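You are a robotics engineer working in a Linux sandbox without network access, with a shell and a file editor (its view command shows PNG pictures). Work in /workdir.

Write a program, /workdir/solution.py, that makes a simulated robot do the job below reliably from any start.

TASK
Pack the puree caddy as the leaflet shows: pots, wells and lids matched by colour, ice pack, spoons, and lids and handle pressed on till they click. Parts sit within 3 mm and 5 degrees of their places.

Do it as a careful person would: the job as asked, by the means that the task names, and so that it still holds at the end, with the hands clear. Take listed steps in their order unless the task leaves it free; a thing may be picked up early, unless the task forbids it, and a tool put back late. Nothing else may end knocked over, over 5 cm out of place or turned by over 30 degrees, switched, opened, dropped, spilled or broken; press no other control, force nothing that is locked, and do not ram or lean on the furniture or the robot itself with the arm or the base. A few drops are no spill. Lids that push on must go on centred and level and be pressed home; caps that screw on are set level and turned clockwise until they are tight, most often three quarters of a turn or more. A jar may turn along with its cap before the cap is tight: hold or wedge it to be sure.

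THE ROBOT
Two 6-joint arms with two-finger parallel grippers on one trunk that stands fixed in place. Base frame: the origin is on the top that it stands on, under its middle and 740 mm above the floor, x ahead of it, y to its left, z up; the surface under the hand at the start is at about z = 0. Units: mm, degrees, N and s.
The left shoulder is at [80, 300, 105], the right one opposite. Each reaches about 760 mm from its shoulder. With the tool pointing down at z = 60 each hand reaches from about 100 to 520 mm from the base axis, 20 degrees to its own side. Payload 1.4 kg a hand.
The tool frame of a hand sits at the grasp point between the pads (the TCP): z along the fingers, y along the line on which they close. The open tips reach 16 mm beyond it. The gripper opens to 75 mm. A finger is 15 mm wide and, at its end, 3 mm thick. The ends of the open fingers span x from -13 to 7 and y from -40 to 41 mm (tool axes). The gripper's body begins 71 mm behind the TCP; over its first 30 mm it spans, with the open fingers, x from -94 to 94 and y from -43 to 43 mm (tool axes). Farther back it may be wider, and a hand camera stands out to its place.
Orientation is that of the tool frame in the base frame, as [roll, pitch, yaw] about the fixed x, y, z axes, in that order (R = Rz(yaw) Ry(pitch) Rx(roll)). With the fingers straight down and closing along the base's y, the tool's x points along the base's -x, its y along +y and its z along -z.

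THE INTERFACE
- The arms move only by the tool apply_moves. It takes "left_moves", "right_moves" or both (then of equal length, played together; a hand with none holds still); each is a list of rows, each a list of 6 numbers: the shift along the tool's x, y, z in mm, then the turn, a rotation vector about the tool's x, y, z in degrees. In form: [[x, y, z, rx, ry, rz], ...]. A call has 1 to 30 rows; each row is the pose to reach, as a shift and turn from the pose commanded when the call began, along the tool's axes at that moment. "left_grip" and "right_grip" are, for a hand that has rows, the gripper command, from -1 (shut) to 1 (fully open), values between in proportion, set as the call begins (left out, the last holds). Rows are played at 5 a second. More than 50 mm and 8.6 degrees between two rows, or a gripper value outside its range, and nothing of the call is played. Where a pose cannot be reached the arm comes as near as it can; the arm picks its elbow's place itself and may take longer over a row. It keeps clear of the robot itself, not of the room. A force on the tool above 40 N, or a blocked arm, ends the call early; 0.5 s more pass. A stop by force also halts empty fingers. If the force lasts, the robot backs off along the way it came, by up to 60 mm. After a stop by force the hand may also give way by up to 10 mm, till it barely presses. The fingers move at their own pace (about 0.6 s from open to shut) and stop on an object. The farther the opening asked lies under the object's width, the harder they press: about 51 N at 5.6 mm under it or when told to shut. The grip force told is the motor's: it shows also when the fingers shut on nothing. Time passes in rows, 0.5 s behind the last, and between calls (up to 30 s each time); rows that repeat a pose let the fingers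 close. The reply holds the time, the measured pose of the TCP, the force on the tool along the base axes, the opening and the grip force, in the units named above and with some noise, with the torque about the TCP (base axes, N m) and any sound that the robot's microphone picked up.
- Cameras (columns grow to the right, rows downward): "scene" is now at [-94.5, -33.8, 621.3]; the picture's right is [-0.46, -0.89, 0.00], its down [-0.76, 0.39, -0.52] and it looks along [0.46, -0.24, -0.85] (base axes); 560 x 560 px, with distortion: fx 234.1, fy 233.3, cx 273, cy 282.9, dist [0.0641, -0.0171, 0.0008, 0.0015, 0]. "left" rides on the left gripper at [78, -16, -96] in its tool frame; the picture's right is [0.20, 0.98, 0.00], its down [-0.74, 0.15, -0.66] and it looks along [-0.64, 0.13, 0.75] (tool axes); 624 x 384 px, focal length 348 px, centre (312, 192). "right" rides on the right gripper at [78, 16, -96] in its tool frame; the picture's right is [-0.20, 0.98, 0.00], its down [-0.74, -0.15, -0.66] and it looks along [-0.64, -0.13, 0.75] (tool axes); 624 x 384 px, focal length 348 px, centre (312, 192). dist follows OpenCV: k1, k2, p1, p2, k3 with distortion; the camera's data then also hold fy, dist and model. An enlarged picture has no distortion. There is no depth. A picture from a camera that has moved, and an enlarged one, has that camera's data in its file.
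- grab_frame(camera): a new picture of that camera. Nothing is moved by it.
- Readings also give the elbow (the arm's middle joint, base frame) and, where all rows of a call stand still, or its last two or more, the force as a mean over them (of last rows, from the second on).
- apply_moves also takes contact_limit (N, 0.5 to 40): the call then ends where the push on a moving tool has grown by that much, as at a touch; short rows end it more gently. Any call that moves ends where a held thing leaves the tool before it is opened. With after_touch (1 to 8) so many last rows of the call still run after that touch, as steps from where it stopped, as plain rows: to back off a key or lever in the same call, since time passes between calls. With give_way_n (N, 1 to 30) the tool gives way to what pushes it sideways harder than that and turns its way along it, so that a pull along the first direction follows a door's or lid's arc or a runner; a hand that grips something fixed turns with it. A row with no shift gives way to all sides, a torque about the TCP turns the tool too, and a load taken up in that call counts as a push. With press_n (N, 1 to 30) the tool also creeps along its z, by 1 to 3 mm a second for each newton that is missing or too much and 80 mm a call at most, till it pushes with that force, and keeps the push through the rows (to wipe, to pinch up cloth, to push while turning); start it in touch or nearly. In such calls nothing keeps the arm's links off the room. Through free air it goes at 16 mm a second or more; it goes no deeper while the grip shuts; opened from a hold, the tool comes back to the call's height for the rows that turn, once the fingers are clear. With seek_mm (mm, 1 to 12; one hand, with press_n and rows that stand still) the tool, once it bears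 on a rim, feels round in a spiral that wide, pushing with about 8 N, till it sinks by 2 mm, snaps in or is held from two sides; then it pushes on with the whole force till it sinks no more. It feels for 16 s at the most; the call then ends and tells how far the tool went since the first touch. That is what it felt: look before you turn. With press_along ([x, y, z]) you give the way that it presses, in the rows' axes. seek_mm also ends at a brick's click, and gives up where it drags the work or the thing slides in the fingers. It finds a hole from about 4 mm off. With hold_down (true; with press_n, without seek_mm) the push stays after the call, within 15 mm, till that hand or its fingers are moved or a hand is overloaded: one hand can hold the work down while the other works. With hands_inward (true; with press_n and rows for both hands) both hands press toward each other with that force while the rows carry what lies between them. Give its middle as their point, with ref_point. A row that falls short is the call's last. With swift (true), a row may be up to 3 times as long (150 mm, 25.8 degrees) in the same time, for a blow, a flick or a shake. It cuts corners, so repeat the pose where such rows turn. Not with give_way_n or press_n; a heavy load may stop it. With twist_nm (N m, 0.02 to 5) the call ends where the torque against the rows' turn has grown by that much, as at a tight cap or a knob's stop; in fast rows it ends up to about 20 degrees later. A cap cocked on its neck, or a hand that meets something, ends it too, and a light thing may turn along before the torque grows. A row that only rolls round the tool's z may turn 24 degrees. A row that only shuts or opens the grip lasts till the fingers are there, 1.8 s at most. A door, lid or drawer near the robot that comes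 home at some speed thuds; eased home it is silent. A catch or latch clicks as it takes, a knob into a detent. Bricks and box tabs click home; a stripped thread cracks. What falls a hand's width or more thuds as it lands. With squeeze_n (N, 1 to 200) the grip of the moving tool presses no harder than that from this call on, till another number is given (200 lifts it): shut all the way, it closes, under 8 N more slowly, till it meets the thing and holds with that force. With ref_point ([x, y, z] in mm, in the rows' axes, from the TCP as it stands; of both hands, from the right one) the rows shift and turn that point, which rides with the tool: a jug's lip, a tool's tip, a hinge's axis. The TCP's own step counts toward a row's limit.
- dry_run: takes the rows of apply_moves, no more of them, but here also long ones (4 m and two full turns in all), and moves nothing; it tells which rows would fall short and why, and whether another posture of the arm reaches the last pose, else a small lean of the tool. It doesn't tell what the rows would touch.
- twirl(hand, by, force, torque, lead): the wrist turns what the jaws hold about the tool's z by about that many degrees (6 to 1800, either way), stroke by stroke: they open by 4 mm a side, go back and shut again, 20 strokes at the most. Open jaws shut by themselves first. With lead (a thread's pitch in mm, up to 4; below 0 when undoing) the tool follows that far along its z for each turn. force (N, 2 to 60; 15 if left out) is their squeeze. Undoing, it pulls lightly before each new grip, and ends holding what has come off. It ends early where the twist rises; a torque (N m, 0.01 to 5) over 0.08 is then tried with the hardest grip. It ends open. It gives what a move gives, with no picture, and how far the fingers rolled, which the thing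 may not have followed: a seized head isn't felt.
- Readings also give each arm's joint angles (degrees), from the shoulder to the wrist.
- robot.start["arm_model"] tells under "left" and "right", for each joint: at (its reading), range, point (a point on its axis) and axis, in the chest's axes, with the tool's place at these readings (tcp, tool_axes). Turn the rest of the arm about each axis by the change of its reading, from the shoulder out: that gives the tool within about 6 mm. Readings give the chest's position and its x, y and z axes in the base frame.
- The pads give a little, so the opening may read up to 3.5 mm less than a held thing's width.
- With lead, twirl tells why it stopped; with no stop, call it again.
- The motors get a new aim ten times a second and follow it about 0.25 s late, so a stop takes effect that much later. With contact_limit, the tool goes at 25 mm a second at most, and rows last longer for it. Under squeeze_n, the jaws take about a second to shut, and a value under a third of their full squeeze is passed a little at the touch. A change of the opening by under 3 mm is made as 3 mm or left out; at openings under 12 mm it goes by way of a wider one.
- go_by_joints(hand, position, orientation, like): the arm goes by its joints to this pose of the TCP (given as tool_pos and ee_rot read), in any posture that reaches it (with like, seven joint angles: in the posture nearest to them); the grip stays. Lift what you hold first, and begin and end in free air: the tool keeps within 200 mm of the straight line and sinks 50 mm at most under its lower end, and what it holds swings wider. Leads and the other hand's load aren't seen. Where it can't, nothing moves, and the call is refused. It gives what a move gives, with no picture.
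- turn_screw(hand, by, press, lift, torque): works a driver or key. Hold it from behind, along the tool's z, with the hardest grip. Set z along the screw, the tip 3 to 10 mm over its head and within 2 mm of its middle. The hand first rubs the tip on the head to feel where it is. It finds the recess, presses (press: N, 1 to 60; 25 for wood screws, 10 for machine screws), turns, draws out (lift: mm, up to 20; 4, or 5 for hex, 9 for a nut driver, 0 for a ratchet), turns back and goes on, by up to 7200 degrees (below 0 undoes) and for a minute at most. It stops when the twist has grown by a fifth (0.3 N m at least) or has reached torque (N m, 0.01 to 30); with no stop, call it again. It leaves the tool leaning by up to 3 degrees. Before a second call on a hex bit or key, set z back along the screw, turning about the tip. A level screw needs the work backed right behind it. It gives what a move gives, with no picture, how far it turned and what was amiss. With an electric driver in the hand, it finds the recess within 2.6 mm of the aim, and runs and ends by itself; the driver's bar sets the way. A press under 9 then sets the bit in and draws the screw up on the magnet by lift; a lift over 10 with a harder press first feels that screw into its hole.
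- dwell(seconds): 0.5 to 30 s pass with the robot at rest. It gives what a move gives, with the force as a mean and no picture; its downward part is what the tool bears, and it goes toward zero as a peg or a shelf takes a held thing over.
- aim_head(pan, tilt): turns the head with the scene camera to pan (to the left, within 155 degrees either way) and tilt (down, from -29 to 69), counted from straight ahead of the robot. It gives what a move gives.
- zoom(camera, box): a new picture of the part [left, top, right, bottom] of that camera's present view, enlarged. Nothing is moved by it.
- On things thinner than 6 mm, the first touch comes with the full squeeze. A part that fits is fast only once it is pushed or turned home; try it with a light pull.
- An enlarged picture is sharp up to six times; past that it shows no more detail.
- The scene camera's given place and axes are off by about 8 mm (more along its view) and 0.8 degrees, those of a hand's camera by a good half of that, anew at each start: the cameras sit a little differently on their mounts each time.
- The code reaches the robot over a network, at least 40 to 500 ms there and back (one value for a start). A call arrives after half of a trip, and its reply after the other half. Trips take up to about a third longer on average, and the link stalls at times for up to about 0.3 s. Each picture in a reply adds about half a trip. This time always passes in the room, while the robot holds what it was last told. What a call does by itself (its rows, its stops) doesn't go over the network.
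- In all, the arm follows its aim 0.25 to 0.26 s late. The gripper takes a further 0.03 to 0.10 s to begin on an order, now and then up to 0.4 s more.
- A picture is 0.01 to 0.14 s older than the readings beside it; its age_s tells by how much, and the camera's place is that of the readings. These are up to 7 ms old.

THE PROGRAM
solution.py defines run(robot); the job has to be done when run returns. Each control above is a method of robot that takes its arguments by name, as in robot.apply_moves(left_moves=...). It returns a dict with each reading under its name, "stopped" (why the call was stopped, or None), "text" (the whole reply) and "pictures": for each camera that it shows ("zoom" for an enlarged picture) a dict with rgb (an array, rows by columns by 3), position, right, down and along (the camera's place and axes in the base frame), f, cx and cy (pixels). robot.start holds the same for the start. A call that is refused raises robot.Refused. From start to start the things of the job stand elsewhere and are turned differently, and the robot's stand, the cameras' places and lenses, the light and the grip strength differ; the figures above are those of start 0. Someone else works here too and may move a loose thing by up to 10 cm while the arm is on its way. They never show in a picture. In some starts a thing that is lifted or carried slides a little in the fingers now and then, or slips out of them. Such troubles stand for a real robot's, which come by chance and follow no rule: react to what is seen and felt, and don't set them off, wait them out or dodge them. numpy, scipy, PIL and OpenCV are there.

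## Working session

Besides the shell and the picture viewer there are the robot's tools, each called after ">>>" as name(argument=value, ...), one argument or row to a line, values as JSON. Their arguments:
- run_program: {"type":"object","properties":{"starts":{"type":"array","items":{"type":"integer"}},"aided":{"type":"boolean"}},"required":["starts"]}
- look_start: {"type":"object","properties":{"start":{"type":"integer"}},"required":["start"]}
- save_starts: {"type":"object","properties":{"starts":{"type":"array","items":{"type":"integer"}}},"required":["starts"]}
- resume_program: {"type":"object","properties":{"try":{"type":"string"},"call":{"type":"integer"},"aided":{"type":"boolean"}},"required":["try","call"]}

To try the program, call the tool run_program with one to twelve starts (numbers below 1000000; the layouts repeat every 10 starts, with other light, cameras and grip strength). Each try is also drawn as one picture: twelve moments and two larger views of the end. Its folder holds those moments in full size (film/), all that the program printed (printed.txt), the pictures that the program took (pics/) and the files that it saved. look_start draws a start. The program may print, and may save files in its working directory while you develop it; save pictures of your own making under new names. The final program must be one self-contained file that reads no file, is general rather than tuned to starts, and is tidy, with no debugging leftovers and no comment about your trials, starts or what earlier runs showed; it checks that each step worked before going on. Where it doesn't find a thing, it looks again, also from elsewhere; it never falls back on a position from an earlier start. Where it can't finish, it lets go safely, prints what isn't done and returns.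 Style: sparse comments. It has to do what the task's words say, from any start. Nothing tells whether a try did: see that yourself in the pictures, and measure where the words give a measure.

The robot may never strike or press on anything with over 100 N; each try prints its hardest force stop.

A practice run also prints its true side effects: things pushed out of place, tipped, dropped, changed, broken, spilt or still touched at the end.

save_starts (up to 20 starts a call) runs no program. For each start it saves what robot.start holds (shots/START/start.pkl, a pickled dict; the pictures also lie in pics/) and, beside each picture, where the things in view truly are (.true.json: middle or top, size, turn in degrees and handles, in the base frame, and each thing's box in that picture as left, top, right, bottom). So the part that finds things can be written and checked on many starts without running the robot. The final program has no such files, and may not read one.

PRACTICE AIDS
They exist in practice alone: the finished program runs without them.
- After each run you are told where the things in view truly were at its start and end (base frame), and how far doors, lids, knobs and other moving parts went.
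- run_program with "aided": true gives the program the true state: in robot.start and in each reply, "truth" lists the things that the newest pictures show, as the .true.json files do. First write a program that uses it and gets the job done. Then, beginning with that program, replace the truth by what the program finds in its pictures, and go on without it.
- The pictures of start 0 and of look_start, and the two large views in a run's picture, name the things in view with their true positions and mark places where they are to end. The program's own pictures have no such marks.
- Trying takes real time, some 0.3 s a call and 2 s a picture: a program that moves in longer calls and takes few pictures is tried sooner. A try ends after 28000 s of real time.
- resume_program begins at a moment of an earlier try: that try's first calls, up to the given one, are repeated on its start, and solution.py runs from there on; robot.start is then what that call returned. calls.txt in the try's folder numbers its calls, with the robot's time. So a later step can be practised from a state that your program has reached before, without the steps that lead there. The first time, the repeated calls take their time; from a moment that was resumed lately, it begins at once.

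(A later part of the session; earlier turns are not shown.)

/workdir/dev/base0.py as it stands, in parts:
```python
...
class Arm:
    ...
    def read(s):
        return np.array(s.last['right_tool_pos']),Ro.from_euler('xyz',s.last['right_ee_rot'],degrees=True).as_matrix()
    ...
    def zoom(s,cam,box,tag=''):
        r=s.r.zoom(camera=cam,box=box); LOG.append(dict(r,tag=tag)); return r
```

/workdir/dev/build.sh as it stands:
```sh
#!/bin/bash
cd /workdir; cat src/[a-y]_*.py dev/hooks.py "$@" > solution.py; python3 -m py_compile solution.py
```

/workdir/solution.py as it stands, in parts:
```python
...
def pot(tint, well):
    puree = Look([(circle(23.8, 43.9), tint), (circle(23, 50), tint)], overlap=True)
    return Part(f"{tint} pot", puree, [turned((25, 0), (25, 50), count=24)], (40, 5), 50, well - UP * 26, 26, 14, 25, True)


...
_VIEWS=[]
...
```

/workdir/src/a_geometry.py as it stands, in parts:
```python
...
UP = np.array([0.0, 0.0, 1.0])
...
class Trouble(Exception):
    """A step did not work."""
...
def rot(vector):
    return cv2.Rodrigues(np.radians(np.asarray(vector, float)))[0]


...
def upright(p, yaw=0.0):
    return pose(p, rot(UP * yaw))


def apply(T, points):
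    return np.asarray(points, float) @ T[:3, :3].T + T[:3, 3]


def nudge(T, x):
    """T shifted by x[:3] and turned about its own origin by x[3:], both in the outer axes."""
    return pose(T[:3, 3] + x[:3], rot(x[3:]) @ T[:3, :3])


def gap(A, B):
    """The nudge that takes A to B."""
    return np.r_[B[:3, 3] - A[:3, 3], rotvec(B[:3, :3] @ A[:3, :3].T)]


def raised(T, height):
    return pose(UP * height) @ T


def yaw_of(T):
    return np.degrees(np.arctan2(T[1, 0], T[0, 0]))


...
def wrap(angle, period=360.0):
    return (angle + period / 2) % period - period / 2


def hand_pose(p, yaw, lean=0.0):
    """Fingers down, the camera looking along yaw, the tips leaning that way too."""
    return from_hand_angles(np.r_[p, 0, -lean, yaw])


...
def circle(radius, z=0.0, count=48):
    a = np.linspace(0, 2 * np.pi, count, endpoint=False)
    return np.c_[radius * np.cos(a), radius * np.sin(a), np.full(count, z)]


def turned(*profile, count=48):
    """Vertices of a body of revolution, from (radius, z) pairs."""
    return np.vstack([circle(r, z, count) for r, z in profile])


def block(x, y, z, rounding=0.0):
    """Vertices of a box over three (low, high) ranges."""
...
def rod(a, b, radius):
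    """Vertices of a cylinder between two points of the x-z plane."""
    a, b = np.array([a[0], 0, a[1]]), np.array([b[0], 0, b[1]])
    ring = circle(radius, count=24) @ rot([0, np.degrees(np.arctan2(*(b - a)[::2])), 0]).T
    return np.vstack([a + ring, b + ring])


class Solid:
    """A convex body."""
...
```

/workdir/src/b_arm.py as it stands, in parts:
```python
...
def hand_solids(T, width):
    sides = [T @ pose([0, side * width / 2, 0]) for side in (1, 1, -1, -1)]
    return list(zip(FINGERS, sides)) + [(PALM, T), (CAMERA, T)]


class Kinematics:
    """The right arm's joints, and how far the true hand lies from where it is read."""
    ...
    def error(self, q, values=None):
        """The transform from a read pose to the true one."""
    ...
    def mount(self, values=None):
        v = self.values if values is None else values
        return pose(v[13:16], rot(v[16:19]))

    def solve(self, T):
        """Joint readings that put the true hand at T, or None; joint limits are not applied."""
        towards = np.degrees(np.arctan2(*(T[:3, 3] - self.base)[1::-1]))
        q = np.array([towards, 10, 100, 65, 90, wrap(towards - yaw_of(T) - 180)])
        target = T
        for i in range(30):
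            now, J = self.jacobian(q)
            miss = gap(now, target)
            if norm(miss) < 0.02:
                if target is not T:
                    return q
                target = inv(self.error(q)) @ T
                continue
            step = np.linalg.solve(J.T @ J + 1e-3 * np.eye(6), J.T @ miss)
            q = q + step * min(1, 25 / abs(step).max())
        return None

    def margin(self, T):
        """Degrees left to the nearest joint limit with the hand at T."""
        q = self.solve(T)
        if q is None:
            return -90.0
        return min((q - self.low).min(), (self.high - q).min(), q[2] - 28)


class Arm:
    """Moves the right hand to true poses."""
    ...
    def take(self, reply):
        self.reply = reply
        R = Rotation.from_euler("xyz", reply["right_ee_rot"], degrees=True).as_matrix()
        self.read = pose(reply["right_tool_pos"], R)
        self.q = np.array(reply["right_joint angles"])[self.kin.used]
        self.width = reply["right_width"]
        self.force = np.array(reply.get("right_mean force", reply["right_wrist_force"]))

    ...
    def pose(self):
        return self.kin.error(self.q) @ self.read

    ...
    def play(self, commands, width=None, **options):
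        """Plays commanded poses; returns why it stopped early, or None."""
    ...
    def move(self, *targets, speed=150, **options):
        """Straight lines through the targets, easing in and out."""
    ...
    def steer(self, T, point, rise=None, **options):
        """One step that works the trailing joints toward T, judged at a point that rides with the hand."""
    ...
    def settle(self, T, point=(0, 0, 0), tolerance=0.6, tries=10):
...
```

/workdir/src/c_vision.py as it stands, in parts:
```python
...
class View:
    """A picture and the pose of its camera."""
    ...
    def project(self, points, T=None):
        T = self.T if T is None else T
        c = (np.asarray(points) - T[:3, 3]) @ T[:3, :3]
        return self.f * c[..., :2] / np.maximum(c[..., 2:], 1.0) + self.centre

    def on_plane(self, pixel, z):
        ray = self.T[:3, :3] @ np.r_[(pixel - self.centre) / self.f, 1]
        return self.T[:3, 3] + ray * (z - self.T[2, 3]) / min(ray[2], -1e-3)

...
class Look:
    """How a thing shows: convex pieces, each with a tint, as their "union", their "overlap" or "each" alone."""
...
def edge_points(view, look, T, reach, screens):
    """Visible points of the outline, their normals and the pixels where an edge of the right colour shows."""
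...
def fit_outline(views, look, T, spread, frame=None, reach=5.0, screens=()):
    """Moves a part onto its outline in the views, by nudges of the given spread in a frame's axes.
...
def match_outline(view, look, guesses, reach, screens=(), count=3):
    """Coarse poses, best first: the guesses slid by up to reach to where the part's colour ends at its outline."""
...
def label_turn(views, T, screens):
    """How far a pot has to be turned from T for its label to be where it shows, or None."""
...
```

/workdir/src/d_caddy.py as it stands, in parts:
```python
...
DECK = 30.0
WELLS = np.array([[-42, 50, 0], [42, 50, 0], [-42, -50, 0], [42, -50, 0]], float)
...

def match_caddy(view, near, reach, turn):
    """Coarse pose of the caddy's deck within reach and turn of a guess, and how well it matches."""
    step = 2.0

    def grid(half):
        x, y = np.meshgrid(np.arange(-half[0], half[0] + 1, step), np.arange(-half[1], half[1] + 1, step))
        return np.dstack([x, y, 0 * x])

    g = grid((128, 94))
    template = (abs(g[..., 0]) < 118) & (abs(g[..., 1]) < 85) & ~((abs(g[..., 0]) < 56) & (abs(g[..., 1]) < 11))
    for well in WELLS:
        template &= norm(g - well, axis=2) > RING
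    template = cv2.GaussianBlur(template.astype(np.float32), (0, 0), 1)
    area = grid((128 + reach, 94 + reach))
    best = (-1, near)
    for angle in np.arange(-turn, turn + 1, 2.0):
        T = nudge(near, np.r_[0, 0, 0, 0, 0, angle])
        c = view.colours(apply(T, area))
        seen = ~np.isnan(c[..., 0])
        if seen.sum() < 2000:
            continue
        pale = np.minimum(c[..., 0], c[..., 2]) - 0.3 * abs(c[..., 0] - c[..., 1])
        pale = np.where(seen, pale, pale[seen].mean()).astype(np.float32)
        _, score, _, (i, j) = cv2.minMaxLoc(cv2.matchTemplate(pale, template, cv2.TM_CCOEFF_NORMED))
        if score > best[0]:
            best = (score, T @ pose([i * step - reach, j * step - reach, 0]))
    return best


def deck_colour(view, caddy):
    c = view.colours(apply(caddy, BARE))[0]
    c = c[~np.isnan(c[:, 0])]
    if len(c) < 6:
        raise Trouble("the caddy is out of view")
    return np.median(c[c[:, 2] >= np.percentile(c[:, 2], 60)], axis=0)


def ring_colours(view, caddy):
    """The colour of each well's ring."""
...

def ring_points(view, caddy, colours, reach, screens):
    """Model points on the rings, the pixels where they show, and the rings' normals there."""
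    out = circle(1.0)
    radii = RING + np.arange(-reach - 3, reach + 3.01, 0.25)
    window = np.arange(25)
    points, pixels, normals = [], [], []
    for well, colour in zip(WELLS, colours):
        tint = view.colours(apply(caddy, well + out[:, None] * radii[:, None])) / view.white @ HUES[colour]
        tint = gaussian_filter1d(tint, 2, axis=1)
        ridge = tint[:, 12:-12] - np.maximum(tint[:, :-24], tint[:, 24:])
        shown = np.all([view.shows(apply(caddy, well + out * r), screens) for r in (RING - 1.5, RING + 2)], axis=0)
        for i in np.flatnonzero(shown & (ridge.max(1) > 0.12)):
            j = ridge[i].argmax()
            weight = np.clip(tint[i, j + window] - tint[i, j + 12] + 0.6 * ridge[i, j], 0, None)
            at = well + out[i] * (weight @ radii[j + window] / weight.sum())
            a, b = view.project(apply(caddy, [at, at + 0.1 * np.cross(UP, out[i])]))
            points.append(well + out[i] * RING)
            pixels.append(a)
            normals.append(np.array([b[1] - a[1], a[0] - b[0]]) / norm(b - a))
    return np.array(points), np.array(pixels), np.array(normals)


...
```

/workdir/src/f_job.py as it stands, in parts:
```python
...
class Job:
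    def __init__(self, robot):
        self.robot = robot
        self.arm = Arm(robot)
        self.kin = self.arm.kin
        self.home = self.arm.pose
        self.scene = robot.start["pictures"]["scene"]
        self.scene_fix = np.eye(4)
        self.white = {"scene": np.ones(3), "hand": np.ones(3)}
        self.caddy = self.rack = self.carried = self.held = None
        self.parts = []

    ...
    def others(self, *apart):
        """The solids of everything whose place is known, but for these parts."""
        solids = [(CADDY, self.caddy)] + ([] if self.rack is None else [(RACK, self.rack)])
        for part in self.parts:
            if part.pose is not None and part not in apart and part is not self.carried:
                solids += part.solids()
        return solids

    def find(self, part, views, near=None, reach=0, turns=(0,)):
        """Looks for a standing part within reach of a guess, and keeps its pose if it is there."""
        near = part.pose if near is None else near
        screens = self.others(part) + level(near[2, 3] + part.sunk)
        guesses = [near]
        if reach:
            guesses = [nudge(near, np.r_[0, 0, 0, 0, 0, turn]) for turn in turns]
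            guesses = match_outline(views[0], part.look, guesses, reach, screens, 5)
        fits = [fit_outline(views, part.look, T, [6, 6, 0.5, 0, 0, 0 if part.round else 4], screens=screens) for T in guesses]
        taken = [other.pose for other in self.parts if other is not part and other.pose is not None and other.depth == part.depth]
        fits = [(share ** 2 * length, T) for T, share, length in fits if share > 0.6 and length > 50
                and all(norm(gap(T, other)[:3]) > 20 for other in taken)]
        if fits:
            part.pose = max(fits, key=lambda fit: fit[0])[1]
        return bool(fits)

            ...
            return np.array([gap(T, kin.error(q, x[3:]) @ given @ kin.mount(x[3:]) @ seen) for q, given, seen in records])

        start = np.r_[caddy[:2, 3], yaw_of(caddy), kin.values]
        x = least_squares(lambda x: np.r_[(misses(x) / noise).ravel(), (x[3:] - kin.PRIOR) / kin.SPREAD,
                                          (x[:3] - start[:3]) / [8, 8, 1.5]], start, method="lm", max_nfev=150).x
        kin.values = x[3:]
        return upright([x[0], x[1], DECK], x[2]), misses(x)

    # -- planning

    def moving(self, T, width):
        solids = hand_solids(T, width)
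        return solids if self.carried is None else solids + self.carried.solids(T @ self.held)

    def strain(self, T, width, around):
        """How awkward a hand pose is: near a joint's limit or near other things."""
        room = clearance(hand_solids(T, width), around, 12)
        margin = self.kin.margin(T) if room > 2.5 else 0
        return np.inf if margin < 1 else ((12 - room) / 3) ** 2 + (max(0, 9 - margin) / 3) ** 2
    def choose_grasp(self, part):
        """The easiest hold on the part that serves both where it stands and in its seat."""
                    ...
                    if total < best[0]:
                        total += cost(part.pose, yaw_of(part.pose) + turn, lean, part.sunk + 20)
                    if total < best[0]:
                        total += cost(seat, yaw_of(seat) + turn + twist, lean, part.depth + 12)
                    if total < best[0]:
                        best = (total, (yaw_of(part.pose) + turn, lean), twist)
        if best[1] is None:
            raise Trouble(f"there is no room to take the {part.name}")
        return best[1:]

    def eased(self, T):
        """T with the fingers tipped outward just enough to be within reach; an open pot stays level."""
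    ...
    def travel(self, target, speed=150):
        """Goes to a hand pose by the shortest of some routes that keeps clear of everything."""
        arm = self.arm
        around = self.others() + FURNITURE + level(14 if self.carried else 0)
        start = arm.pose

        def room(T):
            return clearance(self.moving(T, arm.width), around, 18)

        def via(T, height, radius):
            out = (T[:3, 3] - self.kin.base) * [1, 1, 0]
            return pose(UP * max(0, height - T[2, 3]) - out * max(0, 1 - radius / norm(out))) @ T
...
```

View /workdir/pics/a.png

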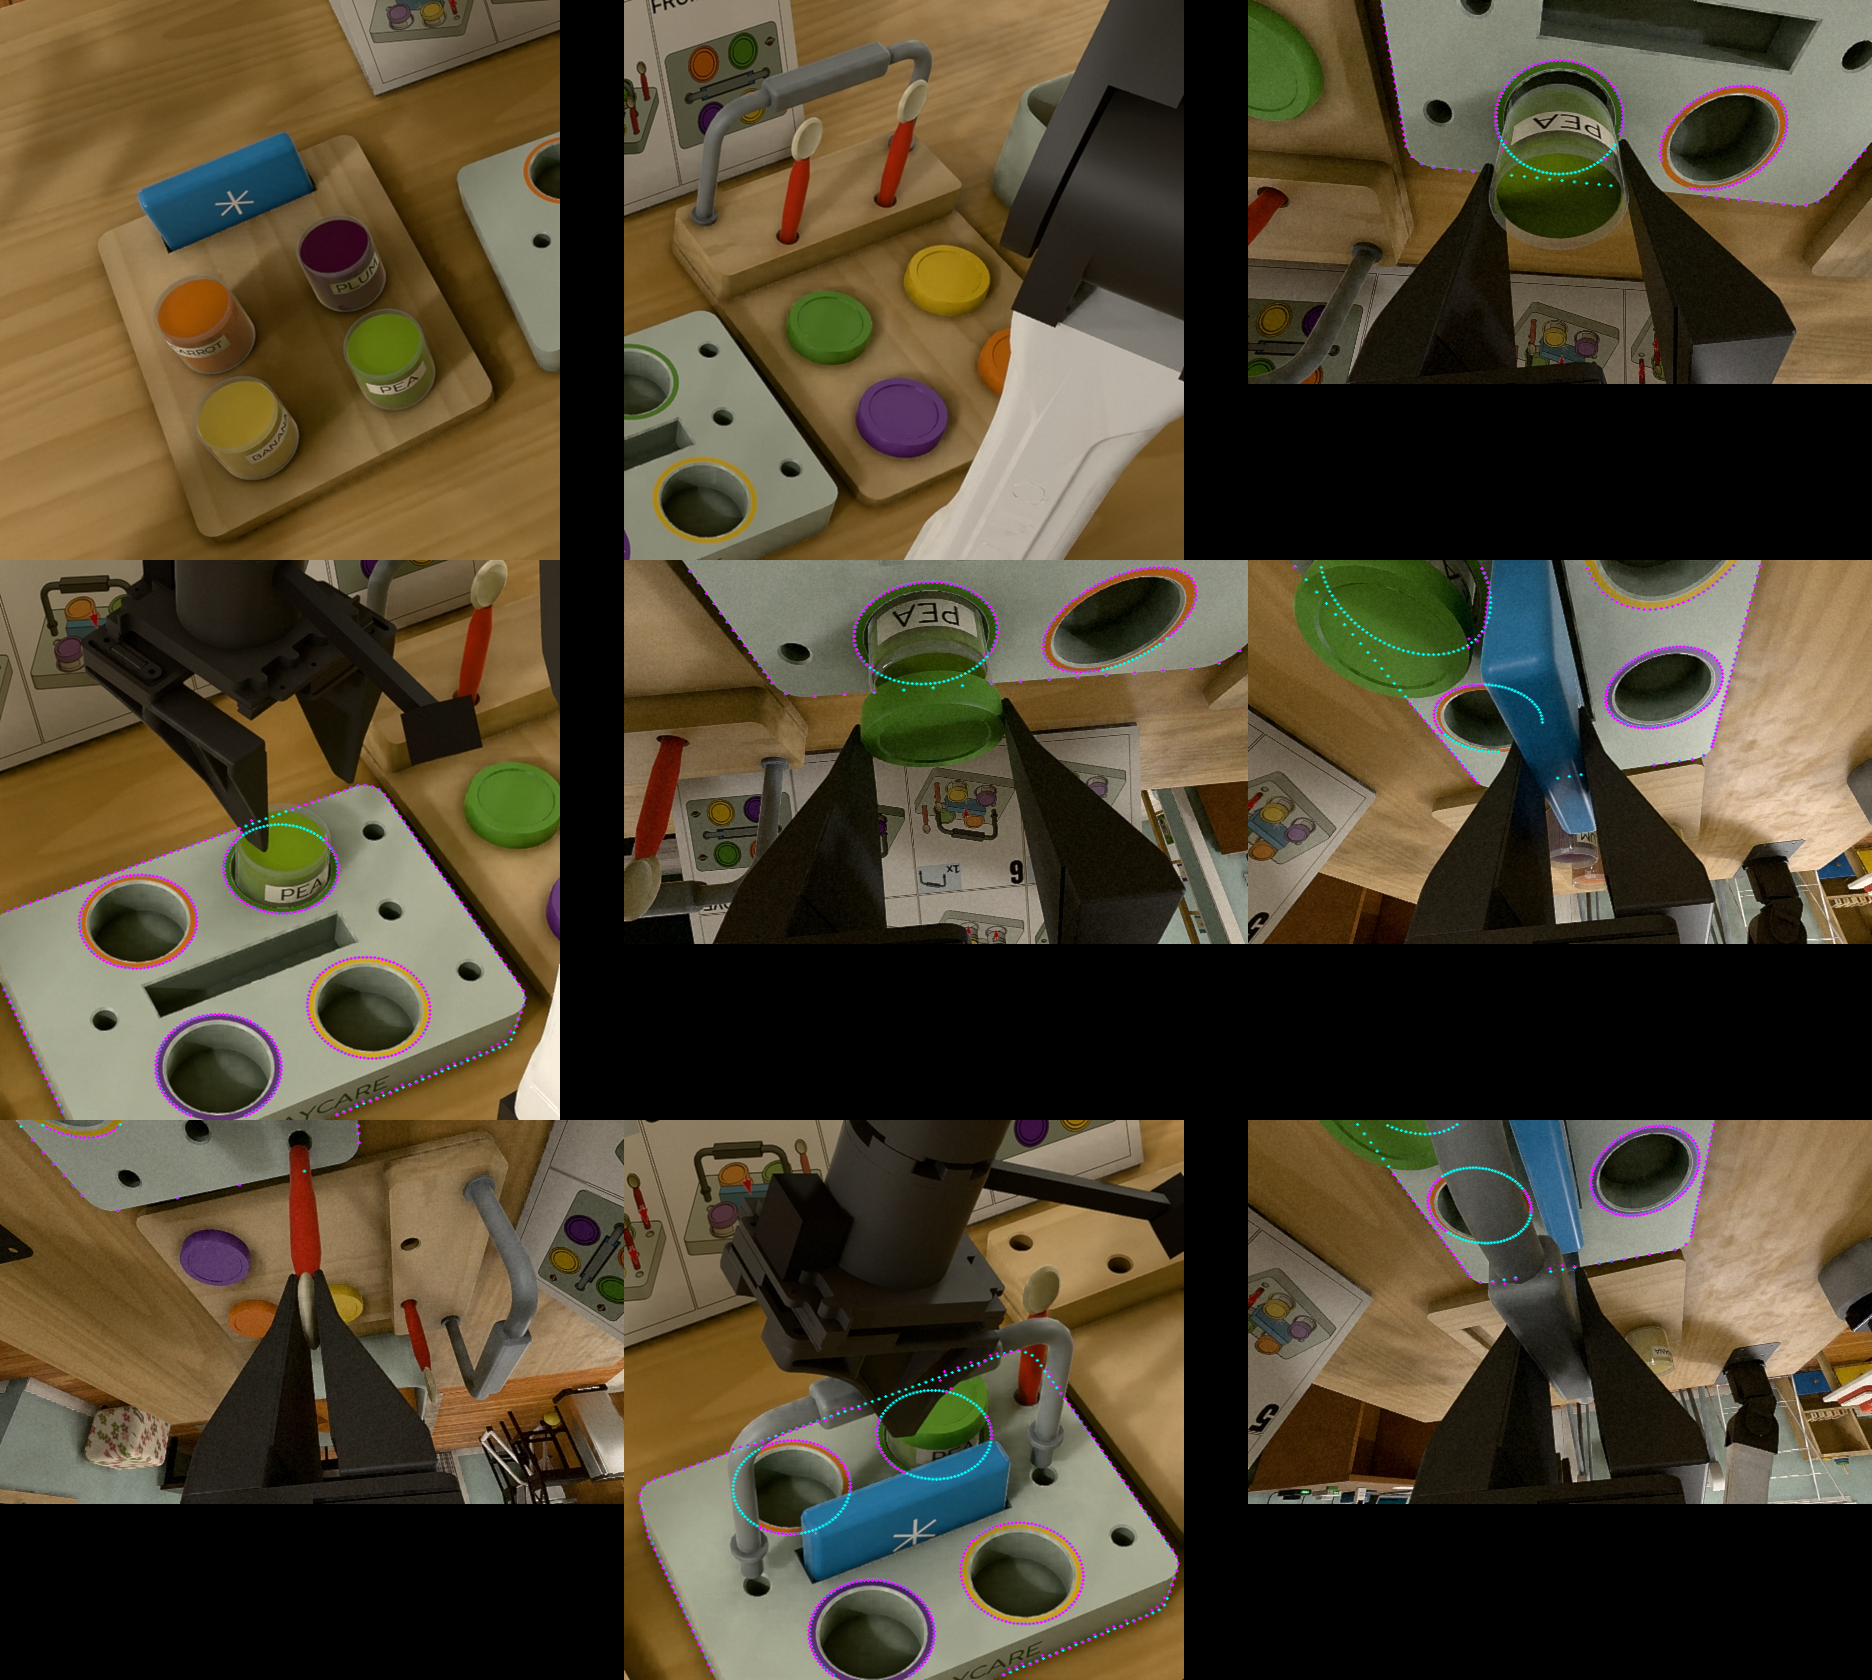

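```bash
cd /workdir && cp src/d_caddy.py dev/d_caddy_rings.py && python3 - <<'E'
s=open('src/d_caddy.py').read()
i=s.index('def ring_points')
s=s[:i]+'''def caddy_look(colours):
    corners = [turned((12, -DECK), (12, 0)) + [x, y, 0] for x in (-106, 106) for y in (-73, 73)]
    return Look([(np.vstack(corners), "grey")] + [(circle(31) + well, c) for well, c in zip(WELLS, colours)], "each")


'''
open('src/d_caddy.py','w').write(s)
E
cat > src/e_parts.py <<'E'
# ---------------------------------------------------------------- the parts

class Part:
    """A loose part. Its frame stands at the middle of its foot, and the fingers close along its y."""

    round = False           # may be held from any side
    clicks = False
    squeeze = 200
    may_tip = 20            # while it is carried
    twists = ((0, 0),)      # turns it may have in its seat, each with a cost

    def __init__(self, name, look, bodies, seat):
        self.name, self.look, self.seat = name, look, pose(seat)
        self.bodies = [Solid(vertices) for vertices in bodies]
        self.pose = None
        self.packed = False

    def solids(self, T=None):
        return [(body, self.pose if T is None else T) for body in self.bodies]

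    def grasp(self, T, yaw, lean):
        """The hand's pose that holds the part when it stands at T."""
        hand = hand_pose(apply(T, UP * self.grip), yaw, lean) @ pose([3, 0, -self.bite])
        return raised(hand, max(0, T[2, 3] + 1.5 - apply(hand, [[6, 0, 16], [-12, 0, 16]])[:, 2].min()))


# grip: height of the hold; bite: how far beyond the TCP that lies; depth: how far the part goes into its seat;
# foot, sunk: the height it stands at on its board, and how deep in a holder.

class Pot(Part):
    width, grip, bite, depth, foot, sunk = 50, 41, 5, 24, 14, 0
    round, squeeze, may_tip = True, 25, 0
    twists = [(turn, abs(turn)) for turn in range(-160, 181, 20)]

    def __init__(self, tint, well):
        puree = Look([(circle(23.8, 43.9), tint), (circle(23, 50), tint)], "overlap")
        super().__init__(f"{tint} pot", puree, [turned((25, 0), (25, 50), count=24)], well - UP * self.depth)


class Lid(Part):
    width, grip, bite, depth, foot, sunk = 56, 7, 10.5, 7, 9, 0
    round, clicks, squeeze = True, True, 40
    twists = [(turn, 0) for turn in range(0, 360, 20)]

    def __init__(self, tint, pot):
        look = Look([(turned((28, 0), (28, 10.4), (27.1, 12)), tint)])
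        super().__init__(f"{tint} lid", look, [turned((28, 0), (28, 12), count=24)], apply(pot.seat, UP * 43))
        self.pot = pot


class IcePack(Part):
    width, grip, bite, depth, foot, sunk = 19, 50, 3, 24, 4, 10
    twists = ((0, 0), (180, 100))

    def __init__(self):
        look = Look([(block((-55, 55), (-9.3, 9.3), (0, 61.5), 4.5), "blue")])
        super().__init__("ice pack", look, [block((-55, 55), (-9.5, 9.5), (0, 62))], -UP * self.depth)


class Spoon(Part):
    width, grip, bite, depth, foot, sunk = 7, 103, 3, 24, 11, 22
    twists = ((0, 0), (180, 100))

    def __init__(self, name, y):
        ball = turned(*[(np.cos(a), np.sin(a)) for a in np.radians(np.arange(-75, 76, 30))], count=12)
        bowl = ball * [11, 3.5, 15] + UP * 104
        shaft = [turned((5.5, 0), (5.5, 30), count=24), turned((5.5, 28), (6.5, 38), (6.5, 72), (4, 90), count=24)]
        look = Look([(piece, "red") for piece in shaft] + [(bowl, None)])
        super().__init__(name, look, shaft + [bowl], (100, y, -self.depth))


class Handle(Part):
    width, grip, bite, depth, foot, sunk = 18, 106, -12, 20, 13, 20
    clicks = True
    twists = ((0, 0), (180, 0))

    def __init__(self):
        bend = [(60 + 22 * np.cos(a), 84 + 22 * np.sin(a)) for a in np.radians([0, 30, 60, 90])]
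        line = [(82, 22)] + bend + [(44, 106)]
        half = [rod(a, b, 6) for a, b in zip(line, line[1:])] + [rod((82, 20), (82, 23), 9.3), rod((82, 0), (82, 21), 5)]
        pieces = half + [piece * [-1, 1, 1] for piece in half] + [block((-45, 45), (-9, 9), (98, 114), 2.5)]
        super().__init__("handle", Look([(piece, "grey") for piece in pieces]), pieces, -UP * self.depth)


PUREES = {"orange": "carrot", "green": "pea", "purple": "plum", "yellow": "banana"}
CADDY = Solid(block((-118, 118), (-85, 85), (-DECK, 0)))
RACK = Solid(block((-102, 102), (-62, 20), (-13, 20)))
TABLE = Solid(block((-200, 900), (-1000, 600), (-60, 0)))
# Kept clear of: the leaflet's stand, the bin beside the work and the arm's own foot.
FURNITURE = [(Solid(vertices), np.eye(4)) for vertices in (
    np.vstack([block((480, 800), (-530, -50), (0, 1)), block((590, 800), (-530, -50), (0, 280))]),
    block((150, 450), (-900, -625), (0, 100)), block((10, 110), (-350, -250), (0, 150)))]


def level(z):
    """Everything below a height."""
    return [(TABLE, pose(UP * z))]


E
cat > src/f_sight.py <<'E'
# ---------------------------------------------------------------- what stands where

class Sight:
    """The cameras, and where they have shown the caddy and the parts to be."""

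    def __init__(self, robot, arm):
        self.robot, self.arm, self.kin = robot, arm, arm.kin
        self.scene = robot.start["pictures"]["scene"]
        self.lens = View(robot.start["pictures"]["right"], inv(arm.read))
        self.scene_fix = np.eye(4)
        self.scene_white = self.hand_white = np.ones(3)
        self.caddy = self.rack = self.carried = self.held = None
        self.parts = []

    def hand_view(self, part=None):
        """The hand camera's picture, enlarged round a part if one is given."""
        if part is None:
            picture = self.robot.grab_frame(camera="right")["pictures"]["right"]
        else:
            points = apply(part.pose, np.vstack([vertices for vertices, _ in part.look.pieces]))
            uv, size = self.lens.project(points, self.arm.pose @ self.lens.T @ self.kin.mount()), self.lens.size
            low, high = np.clip([uv.min(0) - 30, uv.max(0) + 30], 0, size)
            half = size / 2 * np.clip(((high - low) / size).max(), 0.35, 1)
            middle = np.clip((low + high) / 2, half, size - half)
            box = [int(v) for v in np.r_[middle - half, middle + half]]
            picture = self.robot.zoom(camera="right", box=box)["pictures"]["zoom"]
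        view = View(picture, self.kin.error(self.arm.q), self.kin.mount())
        view.white, view.screens = self.hand_white, hand_solids(self.arm.pose, self.arm.width)[:5]
        return view

    def scene_view(self, centre, radius):
        """An enlarged picture of what lies within radius of a point."""
        wide = View(self.scene, self.scene_fix)
        half = np.clip(wide.f * radius / norm(centre - wide.T[:3, 3]), 47, 270)
        middle = np.clip(wide.project(centre), half, wide.size - half)
        box = [int(v) for v in np.r_[middle - half, middle + half]]
        view = View(self.robot.zoom(camera="scene", box=box)["pictures"]["zoom"], self.scene_fix)
        view.white, view.screens, view.trust = self.scene_white, self.arm.solids(), 0.3
        return view

    def solids(self, *apart):
        """The caddy, the rack and the parts whose places are known, but for these."""
        solids = [(CADDY, self.caddy)] + ([] if self.rack is None else [(RACK, self.rack)])
        for part in self.parts:
            if part.pose is not None and part not in apart:
                solids += part.solids()
        return solids

    def calibrate(self):
        """Finds the caddy, and by it the errors of the arm and of both cameras."""
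        ahead = upright([290, -240, DECK], -90)
        caddy = match_caddy(self.scene_view(ahead[:3, 3], 400), ahead, 220, 40)
        scene = self.scene_view(caddy[:3, 3], 170)
        caddy = match_caddy(scene, caddy, 16, 4)
        scene.white = self.scene_white = deck_colour(scene, caddy)
        self.colours = ring_colours(scene, caddy)
        self.look = caddy_look(self.colours)
        in_scene, share, _ = fit_outline([scene], self.look, caddy, [10, 10, 15, 2, 2, 3])
        if share < 0.6:
            raise Trouble("the caddy was not found")
        self.overview = [self.scene_view(apply(caddy, [x, 40, 10]), 220) for x in (-260, 250)]
        records, whites = [], []
        middle = caddy[:3, 3] * [1, 1, 0]
        for x, y, z, yaw, lean in TOUR:
            T = hand_pose(middle + [x, y, z], yaw, lean)
            if self.kin.margin(T) < 0:
                continue
            self.arm.move(T)
            view = self.hand_view()
            seen = match_caddy(view, caddy, 30, 6)
            view.white = deck_colour(view, seen)
            for reach in (6, 3):
                seen, share, length = fit_outline([view], self.look, seen, [10, 10, 10, 4, 4, 4], reach=reach)
            if share > 0.6 and length > 300:
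                records.append((self.arm.q, view.given, inv(view.T) @ seen))
                whites.append(view.white)
                if len(records) in (1, 3, 6, 9):
                    caddy, _ = self.kin.fit(records, caddy)
        self.caddy, misses = self.kin.fit(records, caddy)
        self.hand_white = np.median(whites, axis=0)
        self.scene_fix = self.caddy @ inv(in_scene)
        for view in self.overview:
            view.T = self.scene_fix @ view.given
        self.misses = misses

    def track_caddy(self, views):
        """Measures the caddy again; what is packed goes with it."""
        screens = self.solids()[1:]
        fit = fit_outline(views, self.look, self.caddy, [2, 2, 0, 0, 0, 1], screens=screens)
        if fit[1] < 0.6:
            view = self.scene_view(self.caddy[:3, 3], 280)
            guess = match_caddy(view, self.caddy, 130, 40)
            fit = fit_outline([view], self.look, guess, [6, 6, 0, 0, 0, 3])
            if fit[1] < 0.4:
                raise Trouble("the caddy was not found")
        for part in self.parts:
            if part.packed:
                part.pose = fit[0] @ inv(self.caddy) @ part.pose
        self.caddy = fit[0]

    def find(self, part, views, near, reach=0, turns=(0,)):
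        """Looks for a standing part within reach of a guess, and keeps its pose if it is there."""
        screens = self.solids(part) + level(near[2, 3] + part.sunk)
        guesses = [near]
        if reach:
            guesses = [nudge(near, np.r_[0, 0, 0, 0, 0, turn]) for turn in turns]
            guesses = [T for view in views for T in match_outline(view, part.look, guesses, reach, screens, 4)]
        spread = [6, 6, 0.7, 0, 0, 0 if part.round or isinstance(part, Spoon) else 4]
        fits = [fit_outline(views, part.look, T, spread, screens=screens) for T in guesses]
        alike = [other.pose for other in self.parts if other is not part and other.pose is not None and type(other) is type(part)]
        fits = [(share ** 2 * length, T) for T, share, length in fits if share > 0.6 and length > 50
                and all(norm(gap(T, other)[:3]) > 20 for other in alike)]
        if fits:
            part.pose = max(fits, key=lambda fit: fit[0])[1]
            turn = label_turn(views, part.pose, screens) if isinstance(part, Pot) else None
            if turn is not None:
                part.pose = part.pose @ upright([0, 0, 0], turn)
        return bool(fits)

    def find_in(self, part, view, centre, reach):
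        """Looks for a part anywhere round a point."""
        near = upright([centre[0], centre[1], part.foot], yaw_of(self.caddy if self.rack is None else self.rack))
        turns = np.arange(-24, 25, 4.0) if isinstance(part, (IcePack, Handle)) else (0,)
        return self.find(part, [view], near, reach, turns)

    def survey(self):
        """Lists the parts in the leaflet's order and looks for them on both boards."""
        pots = [Pot(PUREES[colour], well) for colour, well in zip(self.colours, WELLS)]
        lids = [Lid(colour, pot) for colour, pot in zip(self.colours, pots)]
        handle = Handle()
        self.parts = pots + lids + [IcePack(), Spoon("far spoon", 52), Spoon("near spoon", -52), handle]
        for part in self.parts[::-1]:
            for view in self.overview[::1 if isinstance(part, (Pot, IcePack)) else -1]:
                if self.find_in(part, view, view.on_plane(view.size / 2, 40), 170):
                    break
            if part is handle:
                self.rack = handle.pose

    def check_round(self, part):
        """Looks again at a part and its loose neighbours; tells whether all stand as they did."""
        views = [self.hand_view(), self.scene_view(part.pose[:3, 3], 200)]
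        same = True
        for other in self.parts:
            before = other.pose
            if other.packed or before is None or norm(before[:3, 3] - part.pose[:3, 3]) > 250:
                continue
            screens = self.solids(other) + level(before[2, 3] + other.sunk)
            shown = sum(len(edge_points(view, other.look, before, 1, screens)[0]) for view in views)
            if shown > 45 or other is part:
                turns = np.arange(-24, 25, 4.0) if isinstance(other, (IcePack, Handle)) else (0,)
                if not (self.find(other, views, before) or self.find(other, views, before, 120, turns)):
                    other.pose = None
                same &= other.pose is not None and norm(gap(before, other.pose)) < 6
            if part.pose is None:
                break
        return same

    def measure_held(self, views):
        """Measures how the carried part sits in the fingers."""
        part, hand = self.carried, self.arm.pose
        spread = [3, 1.2, 3, 1, 4, 0 if part.round else 1]
        screens = self.solids(part)

        def fit(x, z, pitch):
            return fit_outline(views, part.look, hand @ pose([x, 0, z], rot([0, pitch, 0])) @ self.held, spread, hand, 4, screens)

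        T, share, length = fit(0, 0, 0)
        if share < 0.8 or norm(gap(T, hand @ self.held)) > 2.5:
            fits = [fit(*guess) for guess in itertools.product((0, -6, 6), (0, 6, 12, -6), (0, -7, 7, -14, 14, -22, 22))]
            T, share, length = max(fits, key=lambda fit: fit[1] * fit[2])
        if share < 0.55 or length < 50:
            raise Trouble(f"the {part.name} does not show in the fingers")
        self.held, part.pose = inv(hand) @ T, T


E
python3 - <<'E'
s=open('/workdir/src/d_caddy.py').read()
s=s.replace('''"""Coarse pose of the caddy's deck within reach and turn of a guess, and how well it matches."""''','''"""Coarse pose of the caddy's deck within reach and turn of a guess."""''').replace("    return best\n","    return best[1]\n")
s=s.replace('''

def match_caddy''','''# Where the hand looks at the caddy from to calibrate: shift from its middle, height, yaw and lean.
TOUR = [(-80, -130, 130, 50, 0), (-60, -80, 80, 45, -8), (-10, -110, 100, 90, 18), (10, -60, 110, 90, 0),
        (45, -30, 85, 95, -10), (0, -30, 100, 60, 15), (-50, -20, 70, 25, 0), (-80, 0, 145, 0, 0),
        (-60, 0, 70, 0, -12), (-70, 0, 90, 0, 22), (-30, 40, 85, -40, 0), (45, 40, 90, -85, -10),
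        (0, 50, 100, -90, 22), (40, 140, 125, -65, 0), (10, 90, 135, -70, 20), (-40, 110, 120, -45, 15)]


def match_caddy''',1)
open('/workdir/src/d_caddy.py','w').write(s)
s=open('/workdir/src/b_arm.py').read()
s=s.replace('''    def solve(self, T):''','''    def fit(self, records, target):
        """Fits the errors, and the place of a level target, to its poses as the hand camera saw them."""
        noise = np.array([0.35, 0.35, 0.35, 0.12, 0.12, 0.12])

        def placed(x):
            return upright([x[0], x[1], target[2, 3]], x[2])

        def misses(x):
            return np.array([gap(placed(x), self.error(q, x[3:]) @ given @ self.mount(x[3:]) @ seen) for q, given, seen in records])

        start = np.r_[target[:2, 3], yaw_of(target), self.values]
        x = least_squares(lambda x: np.r_[(misses(x) / noise).ravel(), (x[3:] - self.PRIOR) / self.SPREAD,
                                          (x[:3] - start[:3]) / [8, 8, 1.5]], start, method="lm", max_nfev=150).x
        self.values = x[3:]
        return placed(x), misses(x)

    def solve(self, T):''')
s=s.replace('''        self.robot = robot
        self.kin = Kinematics(robot.start)
''','''        self.robot = robot
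        self.kin = Kinematics(robot.start)
        self.snaps = 0
''').replace('''        self.reply = reply
''','''        self.reply = reply
        self.snaps += "heard: snap" in reply.get("text", "")
''')
open('/workdir/src/b_arm.py','w').write(s)
old=open('/workdir/src/f_job.py').read()
i=old.index('    # -- planning')
body=old[i:].replace('    # -- planning\n\n','')
for a,b in (("self.others(part)","sight.solids(part)"),("self.others()","sight.solids(sight.carried)"),("self.caddy","sight.caddy"),("self.carried","sight.carried"),("self.held","sight.held")):
    body=body.replace(a,b.replace('sight.','self.sight.'))
open('/workdir/src/g_plan.py','w').write('''# ---------------------------------------------------------------- grasps and routes

class Planner:
    def __init__(self, arm, sight):
        self.arm, self.kin, self.sight = arm, arm.kin, sight

'''+body+'\n')
import os; os.remove('/workdir/src/f_job.py')
E
cat > src/h_job.py <<'E'
# ---------------------------------------------------------------- the job

BACK = pose([10, 0, -55])


class Job:
    def __init__(self, robot):
        self.robot = robot
        self.arm = Arm(robot)
        self.sight = Sight(robot, self.arm)
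        self.plan = Planner(self.arm, self.sight)
        self.home = self.arm.pose

    def check(self, stop=None):
        """Raises if the carried part is gone or the last move was stopped."""
        arm, part = self.arm, self.sight.carried
        if stop:
            arm.play([arm.command] * 4)
        if part is not None and arm.width < part.width - 4.5:
            self.sight.carried = part.pose = None
            raise Trouble(f"the {part.name} slipped out of the fingers")
        if part is not None:
            part.pose = arm.pose @ self.sight.held
        if stop:
            raise Trouble(stop)

    def search(self, part):
        """Looks for a part with the head camera, then with the hand's from place to place."""
        sight = self.sight
        places = [apply(sight.caddy, [x, 20, 0]) for x in (-260, 0, 250)]
        for station in (None, self.home):
            if station is not None:
                self.check(self.plan.travel(station))
            for place in places:
                if sight.find_in(part, sight.scene_view(place, 220), place, 200):
                    return
        raise Trouble(f"the {part.name} was not found")

    def pick(self, part):
        """Takes a part and lifts it; returns the turn it is to have in its seat."""
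        arm, sight, plan = self.arm, self.sight, self.plan
        arm.grip(min(75, part.width + 30), squeeze_n=200)
        for _ in range(6):
            if part.pose is None:
                self.search(part)
            side, twist = plan.choose_grasp(part)
            self.check(plan.travel(plan.eased(part.grasp(part.pose, *side) @ BACK)))
            if sight.check_round(part):
                break
        else:
            raise Trouble(f"the {part.name} was not where it had shown")

        def grasp():
            return part.grasp(part.pose, side[0] if part.round else side[0] + wrap(yaw_of(part.pose) - side[0], 180), side[1])

        before = grasp() @ pose([0, 0, -24])
        self.check(arm.move(before, width=part.width + 14))
        arm.settle(before, tolerance=1.5)
        trail = arm.command @ inv(arm.pose)
        self.check(arm.play([trail @ grasp() @ pose([0, 0, -z]) for z in (19, 14, 9, 4, 2, 2)], contact_limit=18))
        arm.settle(grasp(), tolerance=1)
        planned = part.pose
        if not sight.find(part, [sight.hand_view(part)], planned) or norm(gap(planned, part.pose)[:3]) > 5:
            raise Trouble(f"the {part.name} is not between the fingers")
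        arm.settle(grasp(), tolerance=0.8)
        arm.grip(0, squeeze_n=part.squeeze)
        if abs(arm.width - part.width + 1) > 3.5:
            raise Trouble(f"the fingers did not close on the {part.name}")
        taken = arm.pose
        sight.carried, sight.held = part, inv(taken) @ part.pose
        for _ in range(part.sunk // 6 + 1 if part.sunk else 0):
            self.check(arm.steer(taken, sight.held[:3, 3], 6))
        self.check(arm.play([raised(arm.command, z) for z in (4, 10, 16, 16)]))
        sight.measure_held([sight.hand_view(part), sight.scene_view(apply(part.pose, part.look.middle), 120)])
        return twist

    def seat(self, part, twist):
        T = self.sight.caddy @ part.seat @ upright([0, 0, 0], twist)
        if isinstance(part, Lid):
            T[:2, 3] = apply(part.pot.pose, UP * 50)[:2]
        return T

    def line_up(self, part, twist):
        """Brings the carried part to just above its seat; returns the hand's pose with it seated."""
        arm, sight = self.arm, self.sight
        for _ in range(5):
            above = raised(self.seat(part, twist), part.depth + 12) @ inv(sight.held)
            self.check(self.plan.travel(above))
            arm.settle(above, sight.held[:3, 3], 1.5)
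            self.check()
            views = [sight.hand_view(), sight.scene_view(apply(sight.caddy, UP * 20), 170)]
            sight.track_caddy(views)
            sight.measure_held(views)
            seated = self.seat(part, twist) @ inv(sight.held)
            if norm(gap(above, raised(seated, part.depth + 12))) < 5:
                arm.settle(raised(seated, part.depth + 4), sight.held[:3, 3])
                self.check()
                return seated
        raise Trouble(f"the {part.name} would not line up")

    def lower(self, part, seated):
        """Lowers the part till it bears; tells whether that is in its seat."""
        arm = self.arm
        foot = self.sight.held[:3, 3]
        self.check(arm.steer(seated, foot, -2.5))
        self.free = arm.force[2]
        for _ in range(25):
            height, push = arm.pose[2, 3] - seated[2, 3], arm.force[2] - self.free
            if push > (4 if height < 3 else 13) or height < -5:
                break
            if push < 4:
                self.check(arm.steer(seated, foot, -np.clip(height - 1, 2, 4)))
            else:
                self.check(arm.play([raised(arm.command, -1.5)] * 2))
        return abs(height) < 3.5

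    def press(self, snaps):
        """Pushes down ever harder till a snap is heard."""
        arm = self.arm
        for _ in range(22):
            if arm.snaps > snaps or arm.force[2] > 37 or arm.play([raised(arm.command, -1.2)] * 2):
                break
        return arm.snaps > snaps

    def put(self, part, twist):
        arm, sight = self.arm, self.sight
        for _ in range(4):
            seated = self.line_up(part, twist)
            snaps = arm.snaps
            home = self.lower(part, seated) and (not part.clicks or self.press(snaps))
            arm.play([raised(arm.command, max(0, arm.force[2] - self.free - 2) / 2.8)] * 2)
            if home:
                break
            while arm.pose[2, 3] < seated[2, 3] + part.depth + 6:
                self.check(arm.steer(seated, sight.held[:3, 3], 6))
        else:
            raise Trouble(f"the {part.name} would not go home")
        self.let_go(part)
        self.inspect(part, self.seat(part, twist))

    def let_go(self, part):
        arm = self.arm
        part.pose, self.sight.carried = arm.pose @ self.sight.held, None
        arm.grip(part.width + 12, squeeze_n=200)
        self.back_off()

    def back_off(self):
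        start = self.arm.pose
        self.arm.move(start @ pose([0, 0, -28]), self.plan.eased(start @ BACK), speed=80)

    def inspect(self, part, seat):
        sight = self.sight
        part.pose = seat
        views = [sight.hand_view(part), sight.scene_view(apply(sight.caddy, UP * 20), 170)]
        T, share, length = fit_outline(views, part.look, seat, [3, 3, 3, 2, 2, 0 if part.round else 2], screens=sight.solids(part))
        self.last = (gap(seat, T), share, length)
        middle = pose(UP * part.look.middle[2])
        miss = gap(seat @ middle, T @ middle)
        if share < 0.55 or norm(miss[:3]) > 3.5 or norm(miss[3:]) > 4.5:
            raise Trouble(f"the {part.name} does not sit in its place")
        if isinstance(part, Pot):
            part.pose = pose(miss[:3] * [1, 1, 0]) @ seat
        part.packed = True

    def pack(self, part):
        twist = 0
        for _ in range(4):
            try:
                if self.sight.carried is None:
                    twist = self.pick(part)
                self.put(part, twist)
                return
            except Trouble as trouble:
                print(trouble)
                if self.sight.carried is None:
                    self.arm.grip(min(75, part.width + 14), squeeze_n=200)
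                    self.back_off()
        raise Trouble(f"the {part.name} could not be packed")

    def work(self):
        self.sight.calibrate()
        self.sight.survey()
        for part in self.sight.parts:
            self.pack(part)
        self.plan.travel(self.home)

E
cat > dev/hooks.py <<'E'

import pickle as _pk, traceback as _tb, sys as _sys, builtins as _bi
_OUT=[]; _VIEWS=[]; _J=[None]
def _f(x): return np.array2string(x,precision=1,suppress_small=True,max_line_width=200,separator=',').replace(' ','') if isinstance(x,np.ndarray) else ('%.2f'%x if isinstance(x,float) else str(x))
def note(*a): _OUT.append(('%4d '%_J[0].arm.reply['time_s'] if _J[0] else '')+' '.join(map(_f,a)))
def print(*a): note('!!',*a); _bi.print(*a)
def dump():
    open('notes.txt','w').write('\n'.join(_OUT)+'\n'); _pk.dump(_VIEWS,open('views.pkl','wb'))
def _wrap(cls,name,after):
    f=getattr(cls,name)
    def g(self,*a,**k):
        r=f(self,*a,**k); after(self,r,*a,**k); return r
    setattr(cls,name,g)
def _keep(s,v,*a,**k):
    j=_J[0]; fr=_sys._getframe(2); tag=fr.f_code.co_name
    _VIEWS.append(dict(png=cv2.imencode('.jpg',v.rgb.astype(np.uint8),[1,97,7,0x111111])[1],T=v.T,given=v.given,f=v.f,centre=v.centre,tag=tag,white=v.white,hand=s.arm.pose,width=s.arm.width,q=s.arm.q,
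        caddy=s.caddy,rack=s.rack,poses={p.name:p.pose for p in s.parts},carried=s.carried and s.carried.name,held=s.held,t=s.arm.reply['time_s'],part=getattr(j,'_part','')))
_wrap(Sight,'hand_view',_keep); _wrap(Sight,'scene_view',_keep)
def _played(s,r,*a,**k):
    if r: note('!! STOP',r[:110],s.pose[:3,3],s.force,s.width)
    h=[l for l in s.reply['text'].split('\n') if l.startswith('heard')]
    if h: note('  ',h[0],'F',s.force)
_wrap(Arm,'play',_played)
_wrap(Sight,'calibrate',lambda s,r:note('cal',s.caddy[:3,3],yaw_of(s.caddy),len(s.misses),s.misses.std(0)*10))
_wrap(Sight,'survey',lambda s,r:note('survey',*[p.name[:6]+p.name[-1]+_f(None if p.pose is None else np.r_[p.pose[:2,3],yaw_of(p.pose)].round().astype(int)) for p in s.parts]))
_wrap(Planner,'choose_grasp',lambda s,r,p:note('== %s'%p.name,p.pose[:3,3],yaw_of(p.pose),'yaw %d lean %d twist %d'%(wrap(r[0][0]),r[0][1],r[1])))
def _delta(name,get,label):
    f=getattr(Sight,name)
    def g(s,*a,**k):
        b=get(s); r=f(s,*a,**k); d=label(b,get(s)); note(('!!' if norm(d)>3 else '  ')+name,d); return r
    setattr(Sight,name,g)
_delta('measure_held',lambda s:s.held,lambda a,b:gap(np.eye(4),b@inv(a))); _delta('track_caddy',lambda s:s.caddy,lambda a,b:gap(a,b)[[0,1,5]])
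_cr=Sight.check_round
def _check_round(s,part):
    b={p:p.pose for p in s.parts}; r=_cr(s,part)
    for p in s.parts:
        if b[p] is not None and (p.pose is None or norm(gap(b[p],p.pose))>5): note('!! moved',p.name,None if p.pose is None else gap(b[p],p.pose)[[0,1,2,5]])
    return r
Sight.check_round=_check_round
_wrap(Job,'lower',lambda s,r,p,seated:note('  lower' if r else '!! lower',r,gap(seated@s.sight.held,s.arm.pose@s.sight.held),s.arm.force))
_wrap(Job,'press',lambda s,r,*a: r or note('!! press failed',s.arm.force))
_in=Job.inspect
def _inspect(s,*a):
    try: _in(s,*a)
    finally: note('  inspect',*s.last)
Job.inspect=_inspect
_pack=Job.pack
def _pk2(s,p): s._part=p.name; return _pack(s,p)
Job.pack=_pk2
_init=Job.__init__
def _init2(s,r): _init(s,r); _J[0]=s
Job.__init__=_init2
E
cat > dev/main.py <<'E'
def run(robot):
    try: Job(robot).work()
    except Exception: note('!!',_tb.format_exc())
    dump()
E
dev/build.sh dev/main.py
```

```text
(no output)
```

>>> run_program(
  starts=[0],
)

```text
start 0: the program ran to its end; ended at 372 s after 250 calls; force stops 0; side effects: none; picture: runs/011_start0/film.png
truly, at the start (base frame, mm): puree caddy middle [284.0, -241.0, 15.0], turned -91.0 degrees; carrot puree pot middle [318.0, 69.0, 39.0], turned -112.0 degrees; pea puree pot middle [238.0, -32.0, 39.0], turned -92.0 degrees; plum puree pot middle [323.0, -27.0, 39.0], turned -72.0 degrees; banana puree pot middle [233.0, 64.0, 39.0], turned -52.0 degrees; ice pack middle [420.0, 26.0, 35.0], turned -87.0 degrees; feeding spoon middle [395.0, -440.0, 71.0], turned -90.0 degrees; feeding spoon middle [395.0, -520.0, 71.0], turned -90.0 degrees; orange pot lid middle [240.0, -528.0, 15.0], turned -90.0 degrees; green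 pot lid middle [325.0, -432.0, 15.0], turned -90.0 degrees; purple pot lid middle [240.0, -432.0, 15.0], turned -90.0 degrees; yellow pot lid middle [325.0, -528.0, 15.0], turned -90.0 degrees; caddy handle middle [437.0, -480.0, 70.0], turned -90.0 degrees; right caddy parts board middle [325.0, -480.0, 17.0], turned -90.0 degrees; small laundry bin middle [305.0, -735.0, 38.0], turned -90.0 degrees; orange t-shirt middle [317.0, -742.0, 33.0], its own corners (two of the hem, then the upper outer ends) [[262.0, -773.0, 6.0], [273.0, -707.0, 6.0], [298.0, -658.0, 8.0], [345.0, -766.0, 5.0]], the middle of its top edge [317.0, -680.0, 31.0], 21% lying open
truly, at the end (base frame, mm): puree caddy middle [284.0, -241.0, 15.0], turned -91.0 degrees; carrot puree pot middle [335.0, -199.0, 31.0], turned -91.0 degrees; pea puree pot middle [332.0, -285.0, 31.0], turned -91.0 degrees; plum puree pot middle [234.0, -199.0, 31.0], turned -93.0 degrees; banana puree pot middle [231.0, -282.0, 31.0], turned -92.0 degrees; ice pack middle [420.0, 26.0, 35.0], turned -87.0 degrees; feeding spoon middle [395.0, -440.0, 71.0], turned -90.0 degrees; feeding spoon middle [395.0, -520.0, 71.0], turned -90.0 degrees; orange pot lid middle [240.0, -528.0, 15.0], turned -90.0 degrees; green pot lid middle [325.0, -432.0, 15.0], turned -90.0 degrees; purple pot lid middle [240.0, -432.0, 15.0], turned -90.0 degrees; yellow pot lid middle [325.0, -528.0, 15.0], turned -90.0 degrees; caddy handle middle [437.0, -480.0, 70.0], turned -90.0 degrees; right caddy parts board middle [325.0, -480.0, 17.0], turned -90.0 degrees; small laundry bin middle [305.0, -735.0, 38.0], turned -90.0 degrees; orange t-shirt middle [317.0, -742.0, 33.0], its own corners (two of the hem, then the upper outer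 ends) [[262.0, -773.0, 6.0], [273.0, -707.0, 6.0], [298.0, -658.0, 8.0], [345.0, -766.0, 5.0]], the middle of its top edge [317.0, -680.0, 31.0], 21% lying open
the orange lid was not found
the orange lid was not found
the orange lid was not found
the orange lid was not found
```

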